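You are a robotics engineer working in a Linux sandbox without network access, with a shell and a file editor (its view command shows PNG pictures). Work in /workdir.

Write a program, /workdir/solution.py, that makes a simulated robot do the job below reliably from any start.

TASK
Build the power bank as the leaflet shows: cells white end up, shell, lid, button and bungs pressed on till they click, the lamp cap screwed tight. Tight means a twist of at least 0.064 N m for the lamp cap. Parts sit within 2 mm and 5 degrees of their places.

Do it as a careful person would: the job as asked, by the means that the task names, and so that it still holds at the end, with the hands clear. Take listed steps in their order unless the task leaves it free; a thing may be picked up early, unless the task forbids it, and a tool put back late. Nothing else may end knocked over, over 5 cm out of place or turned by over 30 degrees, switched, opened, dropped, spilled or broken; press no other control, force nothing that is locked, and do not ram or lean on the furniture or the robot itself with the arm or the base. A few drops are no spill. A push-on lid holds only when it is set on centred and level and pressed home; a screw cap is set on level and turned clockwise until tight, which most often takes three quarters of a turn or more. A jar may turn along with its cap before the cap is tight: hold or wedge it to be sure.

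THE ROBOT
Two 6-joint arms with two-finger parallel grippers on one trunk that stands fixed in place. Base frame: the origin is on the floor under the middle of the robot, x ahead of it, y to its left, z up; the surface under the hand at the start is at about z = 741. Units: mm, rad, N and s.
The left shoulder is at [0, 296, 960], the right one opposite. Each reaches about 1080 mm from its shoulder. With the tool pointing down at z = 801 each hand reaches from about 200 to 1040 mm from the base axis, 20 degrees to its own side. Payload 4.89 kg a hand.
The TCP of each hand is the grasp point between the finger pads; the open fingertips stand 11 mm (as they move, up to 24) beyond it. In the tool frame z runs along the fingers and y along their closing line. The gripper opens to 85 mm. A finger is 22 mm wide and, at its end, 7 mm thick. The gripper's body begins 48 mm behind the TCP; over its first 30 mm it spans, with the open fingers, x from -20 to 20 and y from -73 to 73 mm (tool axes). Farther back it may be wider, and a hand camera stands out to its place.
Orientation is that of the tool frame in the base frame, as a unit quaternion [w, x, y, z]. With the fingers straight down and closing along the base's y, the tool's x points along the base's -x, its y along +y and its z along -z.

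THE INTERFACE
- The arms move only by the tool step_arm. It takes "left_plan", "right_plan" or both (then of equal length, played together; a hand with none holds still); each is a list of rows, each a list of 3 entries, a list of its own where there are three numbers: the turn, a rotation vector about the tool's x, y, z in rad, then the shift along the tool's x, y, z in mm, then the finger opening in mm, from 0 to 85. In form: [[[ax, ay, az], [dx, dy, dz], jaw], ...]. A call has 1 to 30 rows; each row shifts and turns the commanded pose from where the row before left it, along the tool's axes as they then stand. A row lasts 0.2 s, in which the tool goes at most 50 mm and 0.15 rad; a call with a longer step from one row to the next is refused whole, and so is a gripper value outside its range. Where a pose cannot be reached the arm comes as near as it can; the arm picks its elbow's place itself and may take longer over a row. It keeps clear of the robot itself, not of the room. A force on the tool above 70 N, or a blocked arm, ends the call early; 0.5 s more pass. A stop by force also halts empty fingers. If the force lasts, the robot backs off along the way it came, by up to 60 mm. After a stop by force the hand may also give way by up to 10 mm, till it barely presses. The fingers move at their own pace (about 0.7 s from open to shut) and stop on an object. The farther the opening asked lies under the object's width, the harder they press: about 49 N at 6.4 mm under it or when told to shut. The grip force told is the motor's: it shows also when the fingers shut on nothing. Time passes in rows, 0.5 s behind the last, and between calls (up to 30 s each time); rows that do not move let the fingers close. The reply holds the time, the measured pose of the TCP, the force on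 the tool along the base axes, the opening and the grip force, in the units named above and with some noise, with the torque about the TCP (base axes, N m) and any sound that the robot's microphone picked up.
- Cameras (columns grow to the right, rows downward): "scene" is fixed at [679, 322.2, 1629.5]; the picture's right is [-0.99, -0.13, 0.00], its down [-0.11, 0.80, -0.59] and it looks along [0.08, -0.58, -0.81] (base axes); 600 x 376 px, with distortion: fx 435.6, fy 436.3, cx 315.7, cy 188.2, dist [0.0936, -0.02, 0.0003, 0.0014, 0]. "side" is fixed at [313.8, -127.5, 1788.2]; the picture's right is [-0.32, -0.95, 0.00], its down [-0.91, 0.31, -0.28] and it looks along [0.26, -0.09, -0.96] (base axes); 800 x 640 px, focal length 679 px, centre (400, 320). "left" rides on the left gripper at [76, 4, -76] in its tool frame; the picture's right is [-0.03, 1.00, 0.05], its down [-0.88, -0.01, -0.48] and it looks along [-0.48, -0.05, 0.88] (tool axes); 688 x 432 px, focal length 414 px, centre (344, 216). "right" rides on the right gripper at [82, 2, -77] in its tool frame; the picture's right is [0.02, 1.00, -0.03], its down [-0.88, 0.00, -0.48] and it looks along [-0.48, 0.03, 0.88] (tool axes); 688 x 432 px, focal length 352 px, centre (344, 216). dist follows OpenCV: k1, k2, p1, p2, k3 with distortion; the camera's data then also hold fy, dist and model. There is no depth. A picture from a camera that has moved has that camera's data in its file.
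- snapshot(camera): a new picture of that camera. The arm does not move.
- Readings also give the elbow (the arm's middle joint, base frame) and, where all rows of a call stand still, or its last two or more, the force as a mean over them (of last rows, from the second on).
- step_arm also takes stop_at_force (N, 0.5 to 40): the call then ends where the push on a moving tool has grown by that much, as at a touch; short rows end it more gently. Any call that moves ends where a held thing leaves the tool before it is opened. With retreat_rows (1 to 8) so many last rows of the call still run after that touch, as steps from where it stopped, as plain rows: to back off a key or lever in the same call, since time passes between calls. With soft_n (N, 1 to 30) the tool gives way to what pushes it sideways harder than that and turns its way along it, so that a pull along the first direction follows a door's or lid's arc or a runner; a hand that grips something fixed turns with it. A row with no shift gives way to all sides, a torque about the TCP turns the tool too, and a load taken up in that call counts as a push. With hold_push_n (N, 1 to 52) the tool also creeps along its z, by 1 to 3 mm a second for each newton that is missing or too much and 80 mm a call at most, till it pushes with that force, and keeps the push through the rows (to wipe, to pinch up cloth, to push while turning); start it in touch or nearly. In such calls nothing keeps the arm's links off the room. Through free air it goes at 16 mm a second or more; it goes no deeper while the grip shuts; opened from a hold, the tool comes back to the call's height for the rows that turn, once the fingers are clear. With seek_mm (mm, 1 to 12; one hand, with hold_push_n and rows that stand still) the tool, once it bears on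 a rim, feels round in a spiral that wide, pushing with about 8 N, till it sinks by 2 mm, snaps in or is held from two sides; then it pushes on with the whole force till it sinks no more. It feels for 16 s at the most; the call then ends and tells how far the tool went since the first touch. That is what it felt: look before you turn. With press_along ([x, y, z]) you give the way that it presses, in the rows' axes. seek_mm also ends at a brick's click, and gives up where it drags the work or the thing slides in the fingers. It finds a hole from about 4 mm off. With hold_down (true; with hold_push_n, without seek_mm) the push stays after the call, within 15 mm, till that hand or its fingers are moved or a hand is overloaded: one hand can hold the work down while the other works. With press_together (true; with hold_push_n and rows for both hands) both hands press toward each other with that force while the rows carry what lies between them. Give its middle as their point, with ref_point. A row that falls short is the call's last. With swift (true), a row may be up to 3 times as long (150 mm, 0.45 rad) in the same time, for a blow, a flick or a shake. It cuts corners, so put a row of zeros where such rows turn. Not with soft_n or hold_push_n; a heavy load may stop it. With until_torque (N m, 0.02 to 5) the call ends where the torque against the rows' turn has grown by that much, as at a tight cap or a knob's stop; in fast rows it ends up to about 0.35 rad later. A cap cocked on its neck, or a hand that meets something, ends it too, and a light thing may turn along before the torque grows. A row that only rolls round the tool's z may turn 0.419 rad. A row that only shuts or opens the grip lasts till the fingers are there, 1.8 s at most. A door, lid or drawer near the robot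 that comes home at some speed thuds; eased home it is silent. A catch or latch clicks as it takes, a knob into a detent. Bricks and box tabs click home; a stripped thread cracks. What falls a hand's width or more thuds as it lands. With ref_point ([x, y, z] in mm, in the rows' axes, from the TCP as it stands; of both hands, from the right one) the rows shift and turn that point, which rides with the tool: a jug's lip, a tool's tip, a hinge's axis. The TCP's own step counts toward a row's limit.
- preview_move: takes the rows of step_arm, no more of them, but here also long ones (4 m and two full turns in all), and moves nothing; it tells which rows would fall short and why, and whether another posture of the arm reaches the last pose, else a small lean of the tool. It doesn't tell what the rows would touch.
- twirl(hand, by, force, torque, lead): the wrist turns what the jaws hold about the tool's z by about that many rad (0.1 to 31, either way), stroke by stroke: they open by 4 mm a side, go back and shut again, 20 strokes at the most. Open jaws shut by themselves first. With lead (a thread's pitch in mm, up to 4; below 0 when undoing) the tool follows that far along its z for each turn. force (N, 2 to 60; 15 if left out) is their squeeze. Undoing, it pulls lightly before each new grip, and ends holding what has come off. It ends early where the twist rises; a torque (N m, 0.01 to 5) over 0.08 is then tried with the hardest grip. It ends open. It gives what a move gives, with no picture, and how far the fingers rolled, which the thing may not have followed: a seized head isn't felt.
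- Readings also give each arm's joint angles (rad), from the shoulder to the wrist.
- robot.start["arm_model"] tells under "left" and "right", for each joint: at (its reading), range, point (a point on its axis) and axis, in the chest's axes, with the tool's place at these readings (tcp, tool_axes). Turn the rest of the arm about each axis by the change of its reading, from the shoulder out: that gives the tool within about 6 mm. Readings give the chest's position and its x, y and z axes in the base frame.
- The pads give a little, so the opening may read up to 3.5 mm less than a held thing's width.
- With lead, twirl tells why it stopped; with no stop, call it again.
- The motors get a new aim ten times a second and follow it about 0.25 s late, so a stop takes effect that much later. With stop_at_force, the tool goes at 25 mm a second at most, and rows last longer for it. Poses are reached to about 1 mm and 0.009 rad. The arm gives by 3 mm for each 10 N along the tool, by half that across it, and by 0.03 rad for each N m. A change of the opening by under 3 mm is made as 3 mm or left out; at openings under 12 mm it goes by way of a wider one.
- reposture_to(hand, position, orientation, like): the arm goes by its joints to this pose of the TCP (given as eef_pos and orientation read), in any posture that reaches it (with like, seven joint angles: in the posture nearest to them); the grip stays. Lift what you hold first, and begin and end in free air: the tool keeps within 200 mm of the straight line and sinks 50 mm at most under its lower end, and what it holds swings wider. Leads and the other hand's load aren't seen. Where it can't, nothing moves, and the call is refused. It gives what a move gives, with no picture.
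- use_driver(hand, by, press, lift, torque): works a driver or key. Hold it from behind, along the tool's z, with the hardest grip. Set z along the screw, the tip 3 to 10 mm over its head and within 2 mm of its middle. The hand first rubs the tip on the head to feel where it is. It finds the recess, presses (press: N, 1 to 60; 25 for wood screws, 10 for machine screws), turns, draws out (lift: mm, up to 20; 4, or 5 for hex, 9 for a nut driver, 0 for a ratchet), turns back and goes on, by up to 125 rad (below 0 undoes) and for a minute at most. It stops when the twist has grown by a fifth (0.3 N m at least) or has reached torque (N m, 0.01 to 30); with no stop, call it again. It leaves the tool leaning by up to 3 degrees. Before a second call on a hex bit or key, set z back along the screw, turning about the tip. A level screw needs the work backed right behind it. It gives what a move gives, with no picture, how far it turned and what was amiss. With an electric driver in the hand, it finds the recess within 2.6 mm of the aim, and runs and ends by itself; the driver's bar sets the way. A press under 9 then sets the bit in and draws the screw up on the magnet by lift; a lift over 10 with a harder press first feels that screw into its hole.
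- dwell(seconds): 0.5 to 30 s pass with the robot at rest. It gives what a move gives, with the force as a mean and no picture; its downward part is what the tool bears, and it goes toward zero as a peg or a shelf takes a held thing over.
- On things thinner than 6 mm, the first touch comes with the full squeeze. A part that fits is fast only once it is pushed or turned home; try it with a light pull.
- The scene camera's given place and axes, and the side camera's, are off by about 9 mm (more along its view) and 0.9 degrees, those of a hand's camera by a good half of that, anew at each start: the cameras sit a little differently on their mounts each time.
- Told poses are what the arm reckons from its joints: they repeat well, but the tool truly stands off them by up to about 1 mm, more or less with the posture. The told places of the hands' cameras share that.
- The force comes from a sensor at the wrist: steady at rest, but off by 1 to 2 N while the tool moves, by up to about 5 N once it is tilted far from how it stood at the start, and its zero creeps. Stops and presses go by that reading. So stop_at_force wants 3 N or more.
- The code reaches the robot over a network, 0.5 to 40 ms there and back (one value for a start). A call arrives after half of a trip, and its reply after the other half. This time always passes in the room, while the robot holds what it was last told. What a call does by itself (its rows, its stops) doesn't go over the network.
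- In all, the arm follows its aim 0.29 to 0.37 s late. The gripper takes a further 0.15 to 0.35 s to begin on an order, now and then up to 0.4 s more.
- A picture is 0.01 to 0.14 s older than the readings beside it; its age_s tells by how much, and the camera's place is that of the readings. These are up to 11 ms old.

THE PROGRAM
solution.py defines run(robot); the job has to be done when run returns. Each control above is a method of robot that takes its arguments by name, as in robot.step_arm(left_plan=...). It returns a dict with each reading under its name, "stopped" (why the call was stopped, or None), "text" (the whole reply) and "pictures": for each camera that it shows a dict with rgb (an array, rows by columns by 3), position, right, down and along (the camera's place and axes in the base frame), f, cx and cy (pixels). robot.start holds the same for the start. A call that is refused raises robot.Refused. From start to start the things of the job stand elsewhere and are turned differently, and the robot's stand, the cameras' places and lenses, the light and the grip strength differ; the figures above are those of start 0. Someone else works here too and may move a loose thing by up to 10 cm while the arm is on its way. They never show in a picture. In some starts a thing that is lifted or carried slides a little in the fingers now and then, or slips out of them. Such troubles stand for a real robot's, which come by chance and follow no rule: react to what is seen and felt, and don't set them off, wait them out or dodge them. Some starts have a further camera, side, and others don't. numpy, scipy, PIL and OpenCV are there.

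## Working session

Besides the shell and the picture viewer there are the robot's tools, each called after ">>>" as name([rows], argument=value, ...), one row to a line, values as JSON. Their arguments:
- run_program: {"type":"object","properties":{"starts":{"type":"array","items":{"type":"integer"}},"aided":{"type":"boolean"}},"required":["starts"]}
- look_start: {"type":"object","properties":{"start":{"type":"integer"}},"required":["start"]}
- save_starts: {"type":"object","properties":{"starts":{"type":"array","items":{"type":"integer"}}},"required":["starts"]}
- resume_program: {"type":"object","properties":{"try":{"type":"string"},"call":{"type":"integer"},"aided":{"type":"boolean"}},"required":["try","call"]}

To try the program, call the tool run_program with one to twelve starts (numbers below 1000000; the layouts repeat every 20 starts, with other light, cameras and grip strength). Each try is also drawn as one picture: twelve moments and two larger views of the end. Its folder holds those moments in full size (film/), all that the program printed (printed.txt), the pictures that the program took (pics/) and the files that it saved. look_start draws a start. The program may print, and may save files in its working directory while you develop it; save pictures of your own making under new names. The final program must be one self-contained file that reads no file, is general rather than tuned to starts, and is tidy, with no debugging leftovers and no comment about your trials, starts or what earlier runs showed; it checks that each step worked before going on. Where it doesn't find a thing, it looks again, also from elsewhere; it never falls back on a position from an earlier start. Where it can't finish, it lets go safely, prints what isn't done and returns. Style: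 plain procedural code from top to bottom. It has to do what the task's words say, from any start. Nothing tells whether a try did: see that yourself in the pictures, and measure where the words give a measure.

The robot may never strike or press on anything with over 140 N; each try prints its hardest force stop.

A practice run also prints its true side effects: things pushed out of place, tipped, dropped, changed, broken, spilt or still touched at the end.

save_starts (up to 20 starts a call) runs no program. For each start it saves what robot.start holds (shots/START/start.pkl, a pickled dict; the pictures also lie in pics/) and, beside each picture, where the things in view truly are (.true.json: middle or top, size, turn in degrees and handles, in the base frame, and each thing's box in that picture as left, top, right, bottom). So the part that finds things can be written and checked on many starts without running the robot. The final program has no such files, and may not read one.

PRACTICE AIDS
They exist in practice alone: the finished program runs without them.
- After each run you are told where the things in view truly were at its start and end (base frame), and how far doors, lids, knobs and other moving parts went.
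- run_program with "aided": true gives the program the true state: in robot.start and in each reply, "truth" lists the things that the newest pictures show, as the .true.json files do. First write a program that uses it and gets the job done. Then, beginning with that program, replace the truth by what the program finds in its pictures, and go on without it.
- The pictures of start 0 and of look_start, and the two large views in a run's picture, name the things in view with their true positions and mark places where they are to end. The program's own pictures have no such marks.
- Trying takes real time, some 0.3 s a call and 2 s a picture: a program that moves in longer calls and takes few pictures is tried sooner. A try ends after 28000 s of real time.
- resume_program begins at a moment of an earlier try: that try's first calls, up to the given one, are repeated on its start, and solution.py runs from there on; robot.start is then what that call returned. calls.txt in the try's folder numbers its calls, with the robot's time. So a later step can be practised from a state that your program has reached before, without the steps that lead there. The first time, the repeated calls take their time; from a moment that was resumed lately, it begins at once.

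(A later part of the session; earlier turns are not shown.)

```bash
cd /workdir/dev; ls; wc -l src/*
```

```text
b1.py
b2.py
b3.py
b4.py
b5.py
b6.py
b7.py
b8.py
build.sh
c1.py
c2.py
c3.py
c4.py
c5.py
c6.py
cal1.pkl
cv.py
d1.py
d2.py
d3.py
d4.py
d5.py
d6.py
d7.py
d8.py
e1.py
ed.py
fin.py
final.py
g1.py
g10.py
g11.py
g2.py
g3.py
g4.py
g5.py
g6.py
g7.py
g8.py
g9.py
h1.py
h2.py
hook.py
k1.py
k2.py
k3.py
lean.py
lib0.py
m1.py
m2.py
m3.py
mats.pkl
mk_things.py
mkresume.py
off.py
p1.py
p2.py
p3.py
p4.py
p5.py
p6.py
p7.py
p8.py
q.py
r1.py
rep.sh
resume.py
roll.py
scene_0.png
scene_12.png
scene_18.png
scene_6.png
sheet.py
show.py
side_0.png
side_12.png
side_16.png
side_4.png
side_8.png
sol_050.py
src
src_028
src_043
src_044
src_049
src_050
st.py
st2.py
st3.py
st4.py
t1.py
t10.py
t2.py
t3.py
t4.py
t5.py
t6.py
t7.py
t8.py
t9.py
t_gather.py
t_survey.py
things.pkl
tile.py
tr.py
truth.pkl
truth.py
v.png
v2.png
w.py
z.py
zb.py
zt.py
   98 src/a_base.py
  175 src/b_parts.py
  139 src/c_arm.py
  182 src/d_move.py
  227 src/e_see.py
  114 src/f_setup.py
  470 src/g_find.py
   93 src/h_grasp.py
  242 src/i_carry.py
  245 src/j_build.py
 1985 total
```

```bash
cd /workdir/dev; cat src/a_base.py src/b_parts.py src/c_arm.py
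```

```text
"""Builds the power bank on the cell holder that sits in the jig.

Poses are 4 x 4 matrices in mm. The sizes of parts are nominal and grow with the
kit's scale, which is measured on the holder. A part's origin is the middle of
its foot. The bench frame lies on the table under the holder, x to the right and
y away from the robot.
"""
import re

import cv2
import numpy as np
from scipy.optimize import least_squares, minimize
from scipy.spatial.transform import Rotation

STATE = {}


class Trouble(Exception):
    """A step did not go as it should, and may be tried again."""


class Stuck(Exception):
    """The job cannot be finished."""


SETBACKS = (Trouble, ArithmeticError, LookupError, ValueError, cv2.error)       # a poor picture can upset the sums


# ---------------------------------------------------------------- geometry

def shift(x, y, z):
    pose = np.eye(4)
    pose[:3, 3] = x, y, z
    return pose


def spin(x, y, z):
    pose = np.eye(4)
    pose[:3, :3] = cv2.Rodrigues(np.array([x, y, z], float))[0]
    return pose


def invert(pose):
    back = np.eye(4)
    back[:3, :3] = pose[:3, :3].T
    back[:3, 3] = -pose[:3, 3] @ pose[:3, :3]
    return back


def apply(pose, points):
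    return np.asarray(points, float) @ pose[:3, :3].T + pose[:3, 3]


def rotation_vector(pose):
    return Rotation.from_matrix(pose[:3, :3]).as_rotvec()


def yaw_of(pose):
    return np.arctan2(pose[1, 0], pose[0, 0])


def tilt_of(pose):
    return np.arccos(np.clip(pose[2, 2], -1, 1))


def upright(point, yaw):
    return shift(*point) @ spin(0, 0, yaw)


def length(vector):
    return np.linalg.norm(vector, axis=-1)


def unit(vector):
    return vector / np.maximum(length(vector), 1e-9)[..., None]


def box(size_x, size_y, low, high, x=0.0, y=0.0):
    return np.array([[x + i * size_x, y + j * size_y, z]
                     for z in (low, high) for i, j in ((-.5, -.5), (.5, -.5), (.5, .5), (-.5, .5))])


def rectangle(size_x, size_y, z, x=0.0, y=0.0):
    return box(size_x, size_y, z, z, x, y)[:4]


def circle(radius, z, x=0.0, y=0.0):
    angles = np.arange(24) * np.pi / 12
    return np.stack([x + radius * np.cos(angles), y + radius * np.sin(angles), np.full(24, float(z))], 1)


def drum(radius, low, high, x=0.0, y=0.0):
    return np.vstack([circle(radius, low, x, y), circle(radius, high, x, y)])


DOWN = spin(0, np.pi, 0)


# ---------------------------------------------------------------- the parts

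def trace(points, colour, sign=1, **more):
    """A convex outline; sign tells whether its inside is higher (1) or lower (-1) in that channel.

    It shows from above (facing 1, as flat ones do unless told otherwise), from below (-1) or from all sides (0).
    """
    return {"points": points, "channel": colour, "sign": sign, "facing": int(np.ptp(points[:, 2]) == 0), **more}


def solid(size_x, size_y, low, high, x=0.0, y=0.0, radius=0.0):
    """An upright block with rounded corners."""
    return x, y, (low + high) / 2, size_x / 2, size_y / 2, (high - low) / 2, radius


def post(radius, low, high, x=0.0, y=0.0):
    return solid(2 * radius, 2 * radius, low, high, x, y, radius)


STEEP, FLAT = (0, -.2, .25), (.5, .75, -.45, 1.0)      # tilts of the tool; those above 0 lift the camera


def pinch(width, low, high, points=((0, 0),), yaws=(0,), tilts=STEEP + FLAT[:2], asides=(0,), cost=0, **more):
    """Places for the pads, which reach down to low on faces that end at high.

    spare: how much wider the fingers open; squeeze: how much narrower they shut;
    fetch: it serves only to bring the part nearer; frame: the part is turned by this first.
    """
    return [{"width": width, "low": low, "high": high, "point": point, "yaw": yaw, "tilt": tilt, "aside": aside,
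             "cost": cost + 8 * abs(tilt) + 0.1 * abs(aside), "spare": 12, "squeeze": 20, "fetch": False,
             "frame": np.eye(4), **more} for point in points for yaw in yaws for tilt in tilts for aside in asides]


CELL_GRID = [(x, y) for x in (-37.5, -12.5, 12.5, 37.5) for y in (-13, 13)]
CELLS_X = -17.25        # the middle of the cells on the holder, whose origin is level with its sockets' floors
HOLDER_TOP = 12.1
NECK_X = -42.2          # the lamp's neck on the lid
STANDING = np.eye(4)
ON_END, ON_SIDE = spin(0, np.pi / 2, 0), spin(-np.pi / 2, 0, 0)
BOTH_WAYS, ACROSS, ALL_ROUND = (0, np.pi), (np.pi / 2, -np.pi / 2), np.arange(24) * np.pi / 12
CARDS, SMALL = ("divider", "board"), ("button", "cap", "bung")
WARM = ("divider", "plate", "button", "bung")       # their colours may pass for each other
PORTS = [trace(rectangle(5, 12, 73, 0, y), "grey", -1, round=1) for y in (-12, 12)]
POCKETS = [trace(circle(10.4, 0, x, y), "grey", -1, facing=-1) for x, y in CELL_GRID]
HOLLOW = [trace(circle(13.9, 0), "grey", facing=-1), trace(circle(9.6, 0), "grey", -1, facing=-1)]
SLANTS, LEANS = (-1.1, -.9, -.7, .7, .9, 1.1), (-1.3, -1.1, -.5, .5, 1.1, 1.3)

# count: how many the power bank takes; hull: the body as it shows; solids: the room it takes up;
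# turns: the turns that leave it the same; colour: its paint; coat: the painted bodies, if not the hull;
# sought: the ways of lying in which the paint finds it at a glance; rests: how it may be laid on the table;
# leans: the slants from which it tips back onto its foot, or a card onto its face;
# loops: the outlines that show on it as it stands; held: those that show elsewhere, if they differ;
# ends: a channel, places high and low in it that tell its ends apart, and the way they face; holds: where to take it.
PARTS = {
    "holder": {
        "count": 1, "hull": box(135.6, 50, 0, HOLDER_TOP), "turns": (0,),
        "solids": [solid(135.6, 50, 0, HOLDER_TOP), solid(156, 74, -12, 4), solid(200, 22, -12, -2)],
        "loops": [trace(circle(6.05, 0, x + CELLS_X, y), "grey", well=(HOLDER_TOP, 8.6)) for x, y in CELL_GRID]},
    "shell": {
        "count": 1, "hull": box(141, 55, 0, 80), "turns": BOTH_WAYS,
        "colour": "teal", "sought": [STANDING, ON_SIDE], "rests": [STANDING, ON_SIDE],
        "solids": [solid(141, 2, 0, 80, 0, y) for y in (-26.5, 26.5)] + [solid(2, 55, 0, 80, x) for x in (-69.5, 69.5)],
        "loops": [trace(box(141, 55, 0, 80), "teal")],
        "holds": pinch(55, 60, 80)
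        + [way for rim, frame in ((80, STANDING), (0, DOWN)) for depth, cost in ((22, 0), (13, 4))
           for way in pinch(2, rim - depth, rim, [(69.5, 0)], ACROSS, SLANTS, (0, -5, 5), cost,
                            spare=16, fetch=True, frame=frame)]
        + [way for side in (-1, 1) for way in pinch(80, 5, 27.5, [(x, 40 * side) for x in (0, -40, 40)], BOTH_WAYS,
                                                    fetch=True, frame=spin(-side * np.pi / 2, 0, 0))]
        + pinch(55, 60, 80, [(-45, 0), (45, 0)], cost=3, fetch=True)},
    "lid": {
        "count": 1, "hull": box(141, 55.5, 6, 11.5), "turns": (0,),
        "colour": "black", "coat": [box(140, 54.5, 1, 11.5)], "rests": [STANDING, DOWN], "leans": LEANS,
        "solids": [solid(141, 55.5, 0, 11.5), post(8.5, 11, 17, NECK_X), post(2.5, 11, 17, 4.5)],
        "loops": [trace(box(141, 55.5, 6, 11.5), "grey", -1, round=4, facing=1),
                  trace(circle(8.45, 17, NECK_X), "grey"),
                  trace(np.r_[box(141, 55.5, 6, 11.5), rectangle(136, 50.5, 0)], "grey", -1, round=4, facing=-1)],
        "ends": ("grey", circle(5.5, 17, NECK_X), circle(19, 11.5, NECK_X), 1),
        "holds": pinch(55, 6, 11.5, yaws=BOTH_WAYS)
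        + pinch(55, 4, 11.5, [(-40, 0), (40, 0)], BOTH_WAYS, cost=3, fetch=True)},
    "spacer": {
        "count": 1, "hull": box(99.2, 49.3, 0, 10), "turns": BOTH_WAYS, "rests": [STANDING, DOWN], "leans": LEANS,
        "solids": [solid(99.2, 49.3, 0, 10), post(2, 10, 16, -25), post(2, 10, 16, 25)],
        "loops": POCKETS + [trace(circle(5.45, 10, x, y), "grey", -1) for x, y in CELL_GRID],
        "held": POCKETS + [trace(circle(5.45, 10, x, y), "grey", 0) for x, y in CELL_GRID]
        + [trace(box(99, 49, 0, 10), "grey", 0, round=4)],
        "ends": ("grey", circle(3, 0), circle(8, 0, 12.5, 13), -1),
        "holds": pinch(49, 2.5, 10) + pinch(49, 2.5, 10, [(-30, 0), (30, 0)], cost=3, fetch=True)},
    "plate": {
        "count": 1, "hull": np.vstack([box(91.3, 39.7, 0, 1.7), box(21.6, 13.7, 2, 9.9)]), "turns": BOTH_WAYS,
        "colour": "orange", "coat": [box(91.3, 39.7, 0, 1.7)], "sought": [STANDING],
        "rests": [STANDING, DOWN], "leans": LEANS,
        "solids": [solid(91.3, 39.7, 0, 1.7), solid(21.6, 13.7, 0, 10)],
        "loops": [trace(box(91.3, 39.7, 0, 1.7), "warm", round=4),
                  trace(box(21.6, 13.7, 2, 9.9), "lemon", round=2, facing=1)],
        "ends": ("lemon", circle(4, 9.9), circle(4, 1.7, 36), 1),
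        "holds": pinch(14, 3.8, 10) + pinch(21.8, 3.8, 10, yaws=ACROSS[:1], cost=2)
        + pinch(39.7, 0, 1.7, [(-34, 0), (0, 0), (34, 0)], tilts=(0,), cost=12, squeeze=4, fetch=True)},
    "cell": {
        "count": 8, "hull": drum(9, 0, 65), "turns": ALL_ROUND, "colour": "purple", "rests": [STANDING, ON_END],
        "solids": [post(9, 0, 65)],
        "loops": [trace(drum(9, 0.5, 64), "purple"), trace(circle(7.15, 64), "grey")],
        "ends": ("grey", circle(5.4, 64), circle(1.2, 64.5), 1),
        "holds": pinch(18, 46, 64, asides=(0, -5.5, 5.5), spare=9)
        + pinch(18, 26, 40, tilts=(0,), cost=5, spare=9, fetch=True)
        + pinch(65, -5, 5, [(0, 32.5)], BOTH_WAYS, asides=(0, -6, 6), cost=5, fetch=True, frame=ON_SIDE)},
    "divider": {
        "count": 1, "hull": box(1.8, 42, 0, 62), "turns": BOTH_WAYS,
        "colour": "red", "sought": [STANDING], "rests": [ON_END], "leans": (-.9, -.5, .5, .9),
        "solids": [solid(1.8, 42, 0, 62)],
        "loops": [trace(box(1.8, 42, 0, 62), "red")],
        "holds": pinch(42, 42, 62, asides=(0, -4, 4), squeeze=2.5)
        + pinch(42, 10, 30, tilts=(0,), cost=5, squeeze=2.5, fetch=True)
        + pinch(62, -5, 5, [(0, 31)], tilts=(0,), cost=8, squeeze=2.5, fetch=True, frame=ON_SIDE)},
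    "board": {
        "count": 1, "hull": box(7, 42, 0, 73), "turns": BOTH_WAYS,
        "colour": "green", "coat": [box(1.6, 41.6, 0, 66)], "rests": [ON_END], "leans": (-.9, -.5, .5, .9),
        "solids": [solid(7, 42, 0, 73)],
        "loops": PORTS, "held": PORTS + [trace(box(1.6, 41.6, 0, 60), "green", round=2)],
        "ends": ("green", box(0, 24, 1, 3), box(0, 24, 63, 65), 0),
        "holds": pinch(41.6, 46, 66) + pinch(41.6, 10, 30, tilts=(0,), cost=5, fetch=True)
        + pinch(73, -5, 5, [(0, 36.5)], tilts=(0,), cost=8, fetch=True, frame=ON_SIDE)},
    "cap": {
        "count": 1, "hull": drum(14, 0, 11), "turns": ALL_ROUND, "rests": [STANDING, ON_END], "leans": (.4, .7),
        "solids": [post(14, 0, 15)],
        "loops": HOLLOW + [trace(circle(13.9, 11), "grey")],
        "held": HOLLOW + [trace(drum(13.9, 0, 11), "grey", 0), trace(circle(13.9, 11), "grey", 0)],
        "ends": ("grey", circle(11.5, 0), circle(6, 0), -1),
        "holds": pinch(27.7, 3.5, 11, tilts=(0,)) + pinch(27.7, 2.5, 11, tilts=STEEP + FLAT, fetch=True)},
    "button": {
        "count": 1, "hull": drum(7.15, 0, 9.6), "turns": ALL_ROUND,
        "colour": "orange", "sought": [STANDING], "rests": [STANDING, ON_END], "leans": (.3, .55),
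        "solids": [post(7.15, 0, 9.6)],
        "loops": [trace(drum(7.15, 0, 9.6), "warm")],
        "ends": ("grey", circle(5.4, 0), circle(1, 0), -1),
        "holds": pinch(14.8, 3, 9.6, tilts=STEEP)
        + pinch(14.8, 2, 7.6, tilts=STEEP + FLAT, asides=(0, -5, 5), fetch=True)},
    "bung": {
        "count": 2, "hull": box(12, 18, 4.8, 12.8), "turns": BOTH_WAYS,
        "colour": "yellow", "coat": [box(11.6, 17.4, 4.8, 12.8), box(5.5, 12, 0, 4.8)],
        "sought": [STANDING], "rests": [STANDING, ON_END, ON_SIDE],
        "solids": [solid(11.6, 17.4, 0, 12.8, radius=1.5)],
        "loops": [trace(box(11.6, 17.4, 5.1, 12.6), "warm", round=2)],
        "holds": pinch(11.4, 6.5, 12.8, yaws=ACROSS[:1], tilts=STEEP, asides=(0, -3, 3))
        + [way for width, yaw, cost in ((11.4, np.pi / 2, 0), (17.4, 0, 0), (19.8, .58, 5), (19.8, -.58, 5))
           for way in pinch(width, 4, 12.8, yaws=(yaw,), tilts=STEEP + FLAT, cost=cost, fetch=True)]},
}


def stage(kind, place, gates, seated, push, finish=None):
    """A part's place on the holder; how far above it the part has to be well aimed, and lies when it has gone in;
    the force that guides it in; how it is made fast."""
    return {"kind": kind, "place": place, "gates": gates, "seated": seated, "push": push, "finish": finish}


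GOES = 16               # how often a step is tried
PROBES = ((0, 0), (0, 0), (0, 1), (0, -1), (1, 0), (-1, 0), (0, 0), (1, 1), (-1, -1), (1, -1), (-1, 1),
          (2.2, 0), (-2.2, 0), (0, 2.2), (0, -2.2))
PUSHES = (14, 22, 28, 34, 40, 46, 52)       # N; the last two are more than a grip holds
TWIST = 0.16            # N m; well over what the cap needs, as the wrist's reading is noisy
THREAD = 3.2            # how far the cap sinks as it is screwed on
PITCH = 1.0
STEPS = [stage("cell", (x + CELLS_X, y, 0), [HOLDER_TOP], 4, 10) for x, y in CELL_GRID] + [
    stage("divider", (38, 0, 0), [HOLDER_TOP], 4, 5),
    stage("board", (56, 0, 0), [HOLDER_TOP], 4, 8),
    stage("spacer", (CELLS_X, 0, 57), [8], 2.5, 8),
    stage("plate", (CELLS_X, 0, 67), [6], 2.5, 6),
    stage("shell", (0, 0, 0), [74, 17], 4, 10, "click"),
    stage("lid", (0.2, 0, 74), [6], 3.5, 8, "click"),
    stage("button", (4.7, 0, 86), [4.5], 2.8, 4, "click"),
    stage("cap", (NECK_X + 0.3, 0, 89.5), [1.5], 1, 3, "screw"),
    stage("bung", (56, -12, 81.7), [5], 7, 4, "click"),
    stage("bung", (56, 12, 81.7), [5], 7, 4, "click")]


# ---------------------------------------------------------------- the arms and the room

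OTHER = {"left": "right", "right": "left"}
WALL_X = 440            # the side wall in the bench frame
WALL_Y = 400            # the back wall
FRONT_Y = -380          # the table's front edge
NEXT_X = -420           # where the things of the job next to this one begin
EASEL = shift(0, 175, 0) @ spin(1.12, 0, 0)     # a plane just before the leaflets of both jobs
PADS = np.array([[0, -15, 20], [0, 15, 20], [0, 0, -20]])       # points by which two poses of the hand are compared
TRUNK_X = 150           # the front of the robot's trunk in the base frame
ROLL_LIMIT = 2.97
SPLAY = 0.074           # how far the arm gives outward for each newton that it pushes down
GIVE = 0.25             # how far it is moved for each newton that pushes it sideways
TRANSIT = 135           # height over the table at which the empty hand travels
CARRY = 42              # least height of a load, which is carried low in case it should fall
DETOURS = [(x, y, z) for z in (270, 190) for y in (-150, -50, 50) for x in (0, -150, 100, -300)]
LOOK_BACK = 60          # how far behind its place the hand stops for a close look


def read_arm(start, hand):
    """The arm's link lengths and its camera's mount, from the robot's own data."""
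    model = start["arm_model"][hand]
    chest = told_pose(start, hand)[:3, 3] - model["tcp"]
    points = np.array(model["point"]) + chest
    across, link = np.array(model["axis"][1]), np.array(model["axis"][5])
    tool = shift(*(np.array(model["tcp"]) + chest))
    tool[:3, :3] = np.array(model["tool_axes"]).T

    def span(i, j):
        return length(np.cross(points[j] - points[i], across))

    return {"base": points[0], "upper": span(1, 3), "fore": span(3, 4),
            "offset": (points[5] - points[0]) @ across, "link": abs((points[6] - points[5]) @ link),
            "hand": (tool[:3, 3] - points[5]) @ tool[:3, 2], "aim": tool, "sent": tool, "trim": np.eye(4), "jaw": 85.0,
            "mount": invert(tool) @ camera_pose(start["pictures"][hand]), "error": np.eye(4),
            "load": None, "trail": [], "shy": 0}


def told_pose(reply, hand):
    w, x, y, z = reply[hand + "_orientation"]
    pose = shift(*reply[hand + "_eef_pos"])
    pose[:3, :3] = Rotation.from_quat([x, y, z, w]).as_matrix()
    return pose


def wrist_axes(hand, point, along):
    """The wrist's centre, the direction across the arm's plane and the direction of the wrist link."""
    arm = STATE[hand]
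    wrist = point - arm["hand"] * along
    out = wrist - arm["base"]
    heading = np.arctan2(out[1], out[0]) - np.arcsin(np.clip(arm["offset"] / length(out[:2]), -1, 1))
    across = np.array([-np.sin(heading), np.cos(heading), 0])
    return wrist, across, unit(np.cross(along, across))


def roll_of(hand, pose):
    link = wrist_axes(hand, pose[:3, 3], pose[:3, 2])[2]
    return np.arctan2(link @ pose[:3, 1], -link @ pose[:3, 0])


def rolled_pose(hand, point, along, roll):
    link = wrist_axes(hand, point, along)[2]
    x = -np.cos(roll) * link - np.sin(roll) * np.cross(along, link)
    pose = shift(*point)
    pose[:3, :3] = np.stack([x, np.cross(along, x), along], 1)
    return pose


def arm_balls(hand, pose):
    """Balls (x, y, z, radius) that wrap the arm, and the reach in mm that it has to spare."""
    arm = STATE[hand]
    wrist, across, link = wrist_axes(hand, pose[:3, 3], pose[:3, 2])
    inward = across * np.sign(arm["offset"])
    end = wrist - arm["link"] * link - arm["offset"] * across
    reach = length(end - arm["base"])
    way = (end - arm["base"]) / reach
    part = min((reach ** 2 + arm["upper"] ** 2 - arm["fore"] ** 2) / (2 * reach), arm["upper"])
    elbow = arm["base"] + part * way + np.sqrt(max(arm["upper"] ** 2 - part ** 2, 0)) * np.cross(way, across)
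    balls = [[*(elbow + t * (end - elbow)), 48] for t in (.2, .4, .6, .8)]
    balls += [[*(elbow + t * inward), 62] for t in (7, 140)]
    balls += [[*(end + t * inward), 48] for t in (-8, 65, 134)]
    balls += [[*(wrist + t * pose[:3, 2]), 48] for t in (-15, 45, 100)]
    return np.array(balls), min(arm["upper"] + arm["fore"] - reach, reach - 200)


def tip_depth(jaw):
    """How far the fingertips stand beyond the TCP at this opening."""
    return np.sqrt(57.15 ** 2 - (jaw / 2 - 5.4) ** 2) - 32.5


def hand_balls(jaw):
    """Balls in the tool frame that wrap the fingers, the gripper's body and the camera."""
    tip, half = tip_depth(jaw), jaw / 2
    balls = [[0, 0, -88, 40], [0, 0, -120, 42], [92, 0, -95, 34], [55, 0, -110, 16]]
    for side in (-1, 1):
        balls += [[x, side * (half + 3.5), tip - z, 3.5] for x in (-7.5, 0, 7.5) for z in (3.5, 14, 25)]
        balls += [[0, side * (half + 7), tip - 22, 8], [0, side * (half + 12), tip - 42, 13],
                  [0, side * (half / 2 + 31), -62, 21], [0, side * (half / 2 + 4), tip - 58, 19]]
    return np.array(balls, float)


def moved_balls(pose, balls):
    return np.column_stack([apply(pose, balls[:, :3]), balls[:, 3]])


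def note_parked(hand):
    """Notes the room that an arm takes up while the other one works."""
    pose = STATE[hand]["aim"]
    STATE[hand]["parked"] = np.vstack([arm_balls(hand, pose)[0], moved_balls(pose, hand_balls(85.0))])


def box_gap(balls, pose, low, high):
    """The least distance from the balls to a box given by its corners in its own frame."""
    local = apply(invert(pose), balls[:, :3])
    outside = np.maximum(np.array(low) - local, local - np.array(high))
    return (length(np.maximum(outside, 0)) + np.minimum(outside.max(1), 0) - balls[:, 3]).min()


def room_gap(hand, pose, jaw, load=None):
    """The clearance in mm of arm, hand and load from the room and the robot; below 0 if out of reach."""
    links, spare = arm_balls(hand, pose)
    if spare < 6 or abs(roll_of(hand, pose)) > ROLL_LIMIT or pose[2, 2] > -0.39:
        return -100.0
    gripper = moved_balls(pose, hand_balls(jaw))
    parked = STATE[OTHER[hand]]["parked"]
    balls = np.vstack([links, gripper] + ([] if load is None else [moved_balls(pose, load)]))
    gaps = [(length(a[:, None, :3] - b[:, :3]) - a[:, 3:] - b[:, 3]).min() - margin
            for a, b, margin in ((balls, parked, 25), (gripper, links[:9], 10))]
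    height = (links[:, 2] - links[:, 3]).min() - STATE["table"]
    gaps += [height - 40, (balls[6:, 0] - balls[6:, 3]).min() - TRUNK_X]
    if height < TRANSIT:
        gaps.append(things_gap(links, STATE["things"]) - 5)
    if "bench" in STATE:
        local = moved_balls(invert(STATE["bench"]), balls)
        gaps += [(WALL_X - local[:, 0] - local[:, 3]).min(), (WALL_Y - local[:, 1] - local[:, 3]).min(),
                 box_gap(balls, *STATE["leaflet"]), box_gap(balls, *STATE["next leaflet"])]
    return min(gaps)
```

```bash
cd /workdir/dev; cat src/d_move.py src/e_see.py
```

```text
# ---------------------------------------------------------------- moving

def told(hand):
    return told_pose(STATE["reply"], hand)


def told_load(hand):
    return told(hand) @ STATE[hand]["load"]["grip"]


def opening(hand):
    return STATE["reply"][hand + "_opening"]


def grips(hand, hold):
    """Whether the fingers press on something of about this hold's width."""
    width = hold["width"] * STATE["scale"]
    return opening(hand) > max(width - 10, width / 2) and STATE["reply"][hand + "_grasp_force"] > 3.5


def listen(reply):
    STATE["sounds"] += re.findall("snap|click|pop", str(reply.get("heard")))
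    return reply


def resync(hand):
    """Takes the pose that the arm was stopped at as the one it is told to keep."""
    arm, pose = STATE[hand], told(hand)
    if length(rotation_vector(invert(pose) @ arm["aim"])) < 0.012:
        pose[:3, :3] = arm["aim"][:3, :3]
    arm.update(aim=pose, sent=pose, trim=np.eye(4))


def command(side, control, **arguments):
    try:
        STATE["reply"] = listen(getattr(STATE["robot"], control)(**arguments))
    except STATE["robot"].Refused as refusal:
        resync(side)
        raise Trouble(f"the {side} arm refused a move: {refusal}") from None


def lose(kind, pose, why):
    """Gives up this go, and notes that the part has to be looked for, starting from this pose."""
    STATE["astray"][kind] = pose
    raise Trouble(f"the {kind} {why}")


def follow(hand, poses, jaw=None, **options):
    """Plays the poses as rows. Tells whether a stop ended them."""
    arm = STATE[hand]
    if jaw is not None:
        arm["jaw"] = float(np.clip(jaw, 0, 85))
    for first in range(0, len(poses), 30):
        rows = []
        for pose in poses[first:first + 30]:
            move = invert(arm["sent"]) @ pose @ arm["trim"]
            rows.append([rotation_vector(move).tolist(), move[:3, 3].tolist(), arm["jaw"]])
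            arm.update(aim=pose, sent=pose @ arm["trim"])
        command(hand, "step_arm", **{hand + "_plan": rows}, **options)
        stopped = bool(STATE["reply"]["stopped"])
        if stopped or "hold_push_n" in options:
            resync(hand)
        if arm["load"] and not grips(hand, arm["load"]["hold"]):
            load, arm["load"] = arm["load"], None
            lose(load["kind"], told(hand) @ load["grip"], "slipped out of the fingers")
        if stopped:
            return True
    return False


def line(hand, start, end, stride=45.0):
    """Poses on the straight way between two, turning so that the wrist stays within its range."""
    rolls = roll_of(hand, start), roll_of(hand, end)
    count = max(1, int(np.ceil(length(end[:3, 3] - start[:3, 3]) / stride)))
    for _ in range(8):
        poses = []
        for t in np.arange(1, count) / count:
            between = (1 - t) * start + t * end
            poses.append(rolled_pose(hand, between[:3, 3], unit(between[:3, 2]), (1 - t) * rolls[0] + t * rolls[1]))
        poses.append(end)
        steepest = max(length(rotation_vector(invert(a) @ b)) for a, b in zip([start] + poses, poses))
        if steepest < 0.14:
            break
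        count = min(200, int(count * steepest / 0.135) + 1)
    return poses


def glide(hand, goal, stride=45.0, jaw=None, **options):
    return follow(hand, line(hand, STATE[hand]["aim"], goal, stride), jaw, **options)


def settle(hand, goal):
    """Goes gently to a pose and makes up for what the arm misses it by, also in the moves that follow.
    Tells whether it touched something."""
    arm = STATE[hand]
    point = arm["load"]["grip"][:3, 3] if arm["load"] else np.zeros(3)
    stopped = glide(hand, goal, 5, stop_at_force=8)
    for _ in range(7):
        miss = apply(goal, point) - apply(told(hand), point)
        if stopped or length(miss[:2]) < 0.33 and abs(miss[2]) < 0.8:
            break
        arm["trim"] = invert(goal) @ shift(*0.7 * miss) @ goal @ arm["trim"]
        stopped = follow(hand, [goal])
    return stopped


def set_jaw(hand, jaw):
    follow(hand, [STATE[hand]["aim"]], jaw)


def load_balls(hand):
    load = STATE[hand]["load"]
    return None if load is None else moved_balls(load["grip"], load["balls"])


def raised(pose, jaw, load=None):
    """The pose lifted till the empty hand passes over everything, or a load over what stands near."""
    balls = moved_balls(pose, hand_balls(jaw) if load is None else np.vstack([hand_balls(jaw), load]))
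    floor = np.full(len(balls), STATE["table"] + (TRANSIT if load is None else CARRY))
    for thing in [] if load is None else STATE["things"]:
        hull, middle = hull_of(thing["kind"], thing["pose"]), middle_of(thing["kind"], thing["pose"])
        apart = length(balls[:, :2] - middle[:2]) - balls[:, 3] - length((hull - middle)[:, :2]).max()
        floor = np.maximum(floor, hull[:, 2].max() + 30 - 1.5 * np.maximum(apart - 25, 0))
    return shift(0, 0, max(0, (floor + balls[:, 3] - balls[:, 2]).max())) @ pose


def route(hand, goal, jaw):
    """A way up, across and down that keeps clear of the room: straight, by a detour or back the way the hand came."""
    start, trail, load = STATE[hand]["aim"], STATE[hand]["trail"], load_balls(hand)
    first, last = raised(start, jaw, load), raised(goal, jaw, load)
    stride, sag = (45, 0) if load is None else (25, 200)
    ends = [(pose[:3, 2], roll_of(hand, pose)) for pose in (first, last)]
    level = np.array([0, 0, -1.0]), (ends[0][1] + ends[1][1]) / 2
    hubs = [[]]
    if "bench" in STATE:
        for way in (90, 180):
            forward = shift(*-way * STATE["bench"][:3, 1])
            hubs += [[forward @ first], [forward @ last], [forward @ first, forward @ last]]
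        for point in apply(STATE["bench"], DETOURS):
            for turns in ([level], [ends[0], level, ends[1]]):
                hubs.append([rolled_pose(hand, point, *turn) for turn in turns])
    least = min(2.0, room_gap(hand, first, jaw, load), room_gap(hand, last, jaw, load)) - 2
    for hub in hubs + [trail[:count] for count in range(1, len(trail) + 1)]:
        stops = [first] + hub + [last]
        across = [pose for a, b in zip(stops, stops[1:]) for pose in line(hand, a, b, stride)]
        across = [raised(shift(0, 0, -sag) @ pose, jaw, load) for pose in across]
        if all(room_gap(hand, pose, jaw, load) >= least for pose in across):
            STATE[hand]["trail"] = (stops[-2::-1] + trail)[:20]
            stops = [start, first, first] + across + [last, goal, goal]
            return [pose for a, b in zip(stops, stops[1:]) for pose in line(hand, a, b, stride + 1)]
    STATE[hand]["shy"] += 12
    raise Trouble(f"no free way for the {hand} hand")


def travel(hand, goal, jaw=None):
    """Takes the hand over the things to a pose in free air."""
    STATE[hand]["trim"] = np.eye(4)
    for _ in range(2):
        if follow(hand, route(hand, goal, STATE[hand]["jaw"] if jaw is None else jaw), jaw):
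            STATE["knocks"] += 1
            raise (Trouble if STATE["knocks"] < 2 else Stuck)(f"the {hand} arm met something on its way")
        miss = invert(goal) @ told(hand)
        if length(miss[:3, 3]) < 3 and length(rotation_vector(miss)) < 0.025:
            return
        resync(hand)
    STATE[hand]["shy"] += 6
    raise Trouble(f"the {hand} hand did not get to its place")


def park(hand):
    side = 1 if hand == "left" else -1
    point = np.array([370, 450 if hand == "left" else -170, 1230.0])
    if length(STATE[hand]["aim"][:3, 3] - point) > 20:
        travel(hand, rolled_pose(hand, point, np.array([0, 0, -1.0]), side * -0.2), 85)
    note_parked(hand)


def take_turn(hand):
    """Gets the other arm out of this one's way."""
    park(OTHER[hand])


# ---------------------------------------------------------------- pictures

CHANNELS = {"grey": (.33, .34, .33), "purple": (.5, -1, .5), "warm": (.7, .3, -1), "lemon": (-.6, 1.3, -.7),
            "red": (1, -.7, -.3), "teal": (-1.1, .8, .3), "green": (-.9, 1.5, -.6)}
PAINTS = {"purple": (245, 295, .3), "red": (-25, 24, .4), "orange": (0, 40, .4), "yellow": (39, 66, .5),
          "green": (85, 170, .17), "teal": (150, 204, .38)}       # least and greatest hue, least saturation


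def camera_pose(picture):
    pose = shift(*picture["position"])
    pose[:3, :3] = Rotation.from_matrix(np.array([picture["right"], picture["down"], picture["along"]]).T).as_matrix()
    return pose


def snap(hand):
    picture = listen(STATE["robot"].snapshot(camera=hand))["pictures"][hand]
    return prepared({"hand": hand, "rgb": picture["rgb"], "told": camera_pose(picture), "f": picture["f"],
                     "centre": np.array([picture["cx"] - .5, picture["cy"] - .5]), "jaw": opening(hand)})


def prepared(view):
    """Masks the hand's own fingers and takes out the colour cast, which their grey shows."""
    arm, tool = STATE[view["hand"]], tool_at(view)
    tip, half = tip_depth(view["jaw"]), view["jaw"] / 2
    pads, free = None, np.zeros(view["rgb"].shape[:2], np.uint8)
    free[2:-2, 2:-2] = 1
    for side in (-1, 1):
        pads = paint(view, apply(tool, box(16, 3, tip - 34, tip - 12, 0, side * (half + 3.5))), pads)
        pad = box(23.5, 9, tip - 40, tip, 0, side * (half + 3.9))
        link = np.vstack([box(20, 12, tip - 9, tip - 6, 0, side * (half + 8)),
                          box(26, 24, tip - 50, tip - 38, 0, side * (half + 11))])
        knuckle = np.vstack([box(34, 22, tip - 52, tip - 42, 0, side * (half + 11)),
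                             box(40, 60, -66, -50, 0, side * 45)])
        for body in (pad, link, knuckle):
            paint(view, apply(tool, body), free, 0)
    white = arm.setdefault("white", view["rgb"][pads > 0].mean(0))
    return {**view, "rgb": view["rgb"] * np.float32(white.mean() / white), "free": free}


def eye(view):
    return view["told"] @ STATE[view["hand"]]["error"]


def tool_at(view):
    return view["told"] @ invert(STATE[view["hand"]]["mount"])


def project(view, points, camera=None):
    local = apply(invert(eye(view) if camera is None else camera), points)
    return local[..., :2] / np.maximum(local[..., 2:], 1) * view["f"] + view["centre"]


def on_level(view, pixels, z):
    flat = (np.asarray(pixels, float) - view["centre"]) / view["f"]
    camera = eye(view)
    way = np.concatenate([flat, np.ones(flat.shape[:-1] + (1,))], -1) @ camera[:3, :3].T
    return camera[:3, 3] + way * (z - camera[2, 3]) / np.minimum(way[..., 2:], -0.05)


def sample(image, pixels, how=cv2.INTER_LINEAR):
    grid = np.asarray(pixels, np.float32)
    flat = grid.reshape(-1, 1, 2) if grid.ndim < 3 else grid
    values = [cv2.remap(image, rows, None, how) for rows in np.array_split(flat, 1 + len(flat) // 30000)]
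    return np.concatenate(values).reshape(grid.shape[:-1] + image.shape[2:])


def shows(view, points):
    """Which of the points lie in the picture and clear of the fingers."""
    return sample(view["free"], project(view, points), cv2.INTER_NEAREST) > 0


def channel(view, name):
    if name not in view:
        view[name] = cv2.GaussianBlur(view["rgb"] @ np.float32(CHANNELS[name]), (0, 0), 0.7)
    return view[name]


def silhouette(view, points):
    return cv2.convexHull(np.clip(project(view, points), -5000, 5000).astype(np.float32))


def paint(view, points, mask=None, value=1):
    """Fills the outline of a convex body in a mask."""
    mask = np.zeros(view["rgb"].shape[:2], np.uint8) if mask is None else mask
    return cv2.fillConvexPoly(mask, np.round(silhouette(view, points) * 8).astype(np.int32), value, shift=3)


def painted(view, colour):
    """The mask of the pixels that have this colour."""
    if "paints" not in view:
        hue, saturation, value = cv2.split(cv2.cvtColor(cv2.GaussianBlur(view["rgb"], (0, 0), 0.7), cv2.COLOR_RGB2HSV))
        masks = {name: ((hue - low) % 360 < high - low) & (saturation > least) & (saturation * value > 9)
                 for name, (low, high, least) in PAINTS.items()}
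        masks["green"] &= value < 0.8 * np.median(value)
        masks["black"] = (value < 0.55 * np.median(value)) & (saturation * value < 14)
        view["paints"] = {name: mask & (view["free"] > 0) for name, mask in masks.items()}
    return view["paints"][colour]


def spots(view, z, radius, sign):
    """The places on a level where bright (sign 1) or dark (sign -1) round spots show, the clearest first."""
    corner = on_level(view, view["centre"], z) - [450, 450, 0]
    square = rectangle(100, 100, 0, 450, 450)
    warp = cv2.getPerspectiveTransform(np.float32(project(view, corner + square)), np.float32(square[:, :2]))
    image = cv2.warpPerspective(np.log(channel(view, "grey") + 25), warp, (900, 900), borderMode=cv2.BORDER_REPLICATE)
    disc = np.float32(np.clip(radius + 0.5 - np.hypot(*np.mgrid[-24:25, -24:25]), 0, 1))
    kernel = disc - cv2.GaussianBlur(disc, (0, 0), 2.2)
    strength = cv2.filter2D(image, -1, sign * kernel / kernel[kernel > 0].sum())
    strength *= cv2.warpPerspective(view["free"], warp, (900, 900))
    rows, columns = np.nonzero((strength >= cv2.dilate(strength, np.ones((15, 15)))) & (strength > 0.06))
    return corner + np.stack([columns, rows, 0 * rows], 1)[np.argsort(-strength[rows, columns])[:120]]


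def grids(points, sizes):
    """The places (pose, scale, count) where points form the two rows of four of the cells, best first."""
    flat = points[:, 0] + 1j * points[:, 1]
    model = np.array([complex(x, y) for x, y in CELL_GRID])
    apart = np.abs(flat[:, None] - flat)
    found = []
    for i, j in zip(*np.nonzero((apart > 75 * sizes[0]) & (apart < 75 * sizes[1]))):
        miss = np.abs((flat[i] + (model - model[0]) * (flat[j] - flat[i]) / 75)[:, None] - flat)
        hit = miss.min(1) < 3.5
        if hit.sum() >= 6:
            turn, middle = np.polyfit(model[hit], flat[miss.argmin(1)[hit]], 1)
            found.append((upright([middle.real, middle.imag, points[0, 2]], np.angle(turn)), abs(turn),
                          hit.sum() - miss.min(1)[hit].mean() / 4))
    return sorted(found, key=lambda item: -item[2])


def outline_samples(view, camera, pose, size, loops):
    """Points on a part's outlines with their outward directions in the picture, loop by loop."""
    source = apply(invert(pose), camera[:3, 3]) / size
    for loop in loops:
        corners = loop["points"]
        if loop["facing"] and loop["facing"] * (source[2] - corners[0, 2]) < 0.15 * length(source):
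            continue
        pixels = project(view, apply(pose, corners * size), camera).astype(np.float32)
        order = cv2.convexHull(pixels, returnPoints=False).ravel()
        points, normals = [], []
        for i, j in zip(order, np.roll(order, -1)):
            span = length(corners[j] - corners[i])
            trim = min(loop.get("round", 0) / span, 0.4)
            count = int(np.clip(max(span / 2.5, length(pixels[j] - pixels[i]) / 5), 1, 24))
            t = trim + (1 - 2 * trim) * (np.arange(count)[:, None] + .5) / count
            points += list(corners[i] * (1 - t) + corners[j] * t)
            normals += [unit((pixels[j] - pixels[i])[::-1] * [1, -1])] * count
        points, normals = np.array(points), np.array(normals)
        seen = sample(view["free"], project(view, apply(pose, points * size), camera), cv2.INTER_NEAREST) > 0
        if "well" in loop:
            depth, radius = loop["well"]
            mouth = points + (source - points) * depth / (source[2] - points[:, 2:])
            seen &= length((mouth - corners.mean(0))[:, :2]) < radius
        if seen.any():
            yield points[seen], normals[seen], loop


def signed(fall, sign):
    return sign * fall if sign else np.abs(fall)


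def edge_points(image, pixels, normals, sign, reach):
    """The steepest fall (sign 1), rise (sign -1) or either (sign 0) of the image along each outward normal."""
    steps = np.arange(-reach - 1, reach + 1.01, 0.25)
    profile = sample(image, pixels[:, None] + steps[:, None] * normals[:, None], cv2.INTER_CUBIC)
    slope = signed(profile[:, :-4] - profile[:, 4:], sign)
    best = np.clip(slope.argmax(1), 1, slope.shape[1] - 2)
    before, peak, after = (slope[np.arange(len(best)), best + k] for k in (-1, 0, 1))
    offset = steps[best + 2] + 0.125 * np.clip((before - after) / np.minimum(before - 2 * peak + after, -1e-6), -2, 2)
    return pixels + offset[:, None] * normals, (np.abs(offset) < reach) & (peak > 3.5)


def fit(views, loops, pose, axes, spread, reaches=(6, 3, 2)):
    """Moves a part till its outlines lie on the pictures' edges.

    spread gives the uncertainty of the shift and the turn in the frame axes, then,
    if wanted, of the scale and of the camera's shift and turn; 0 holds a value fixed.
    Returns the pose, the share of the outline that was met, the scale and the camera's error.
    """
    spread = np.r_[spread, np.zeros(13 - len(spread))]

    def unpack(free):
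        x = np.zeros(13)
        x[spread > 0] = free * spread[spread > 0]
        return (axes @ shift(*x[:3]) @ spin(*x[3:6]) @ invert(axes) @ pose, STATE["scale"] * (1 + x[6]),
                shift(*x[7:10]) @ spin(*x[10:]))

    def misses(free):
        place, size, off = unpack(free)
        return np.concatenate([((project(view, apply(place, points * size), camera @ off) - edges) * normals).sum(1)
                               for view, camera, points, edges, normals in matches])

    free = np.zeros((spread > 0).sum())
    for reach in reaches:
        place, size, off = unpack(free)
        matches, total = [], 0
        for view in views:
            camera, found = eye(view) @ off, []
            for points, normals, loop in outline_samples(view, camera, place, size, loops):
                pixels = project(view, apply(place, points * size), camera)
                edges, good = edge_points(channel(view, loop["channel"]), pixels, normals, loop["sign"], reach)
                found.append((points[good], edges[good], normals[good]))
                total += len(points)
            if found:
                matches.append((view, eye(view), *map(np.concatenate, zip(*found))))
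        if sum(len(match[2]) for match in matches) < max(8, total / 5):
            return pose, 0.0, STATE["scale"], np.eye(4)
        soft = max(0.5, reach / 4)
        free = least_squares(lambda x: np.r_[soft * np.arcsinh(misses(x) / soft), 0.6 * x], free,
                             loss="soft_l1", f_scale=2 * soft, max_nfev=12, xtol=1e-3).x
    place, size, off = unpack(free)
    return place, (np.abs(misses(free)) < 1).sum() / total, size, off


def ranked(views, loops, poses):
    """Poses that look much alike, sorted by how well their outlines meet the pictures' edges."""
    poses = np.array(poses)
    scores = np.zeros(len(poses))
    for view in views:
        for points, normals, loop in outline_samples(view, eye(view), poses[len(poses) // 2], STATE["scale"], loops):
            pixels = project(view, np.einsum("pij,nj->pni", poses[:, :3, :3], points * STATE["scale"])
                             + poses[:, None, :3, 3])
            image = channel(view, loop["channel"])
            fall = signed(sample(image, pixels - 2 * normals) - sample(image, pixels + 2 * normals), loop["sign"])
            scores += (np.clip(fall, -10, 25) * sample(view["free"], pixels, cv2.INTER_NEAREST)).sum(1)
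    return poses[np.argsort(-scores)]
```

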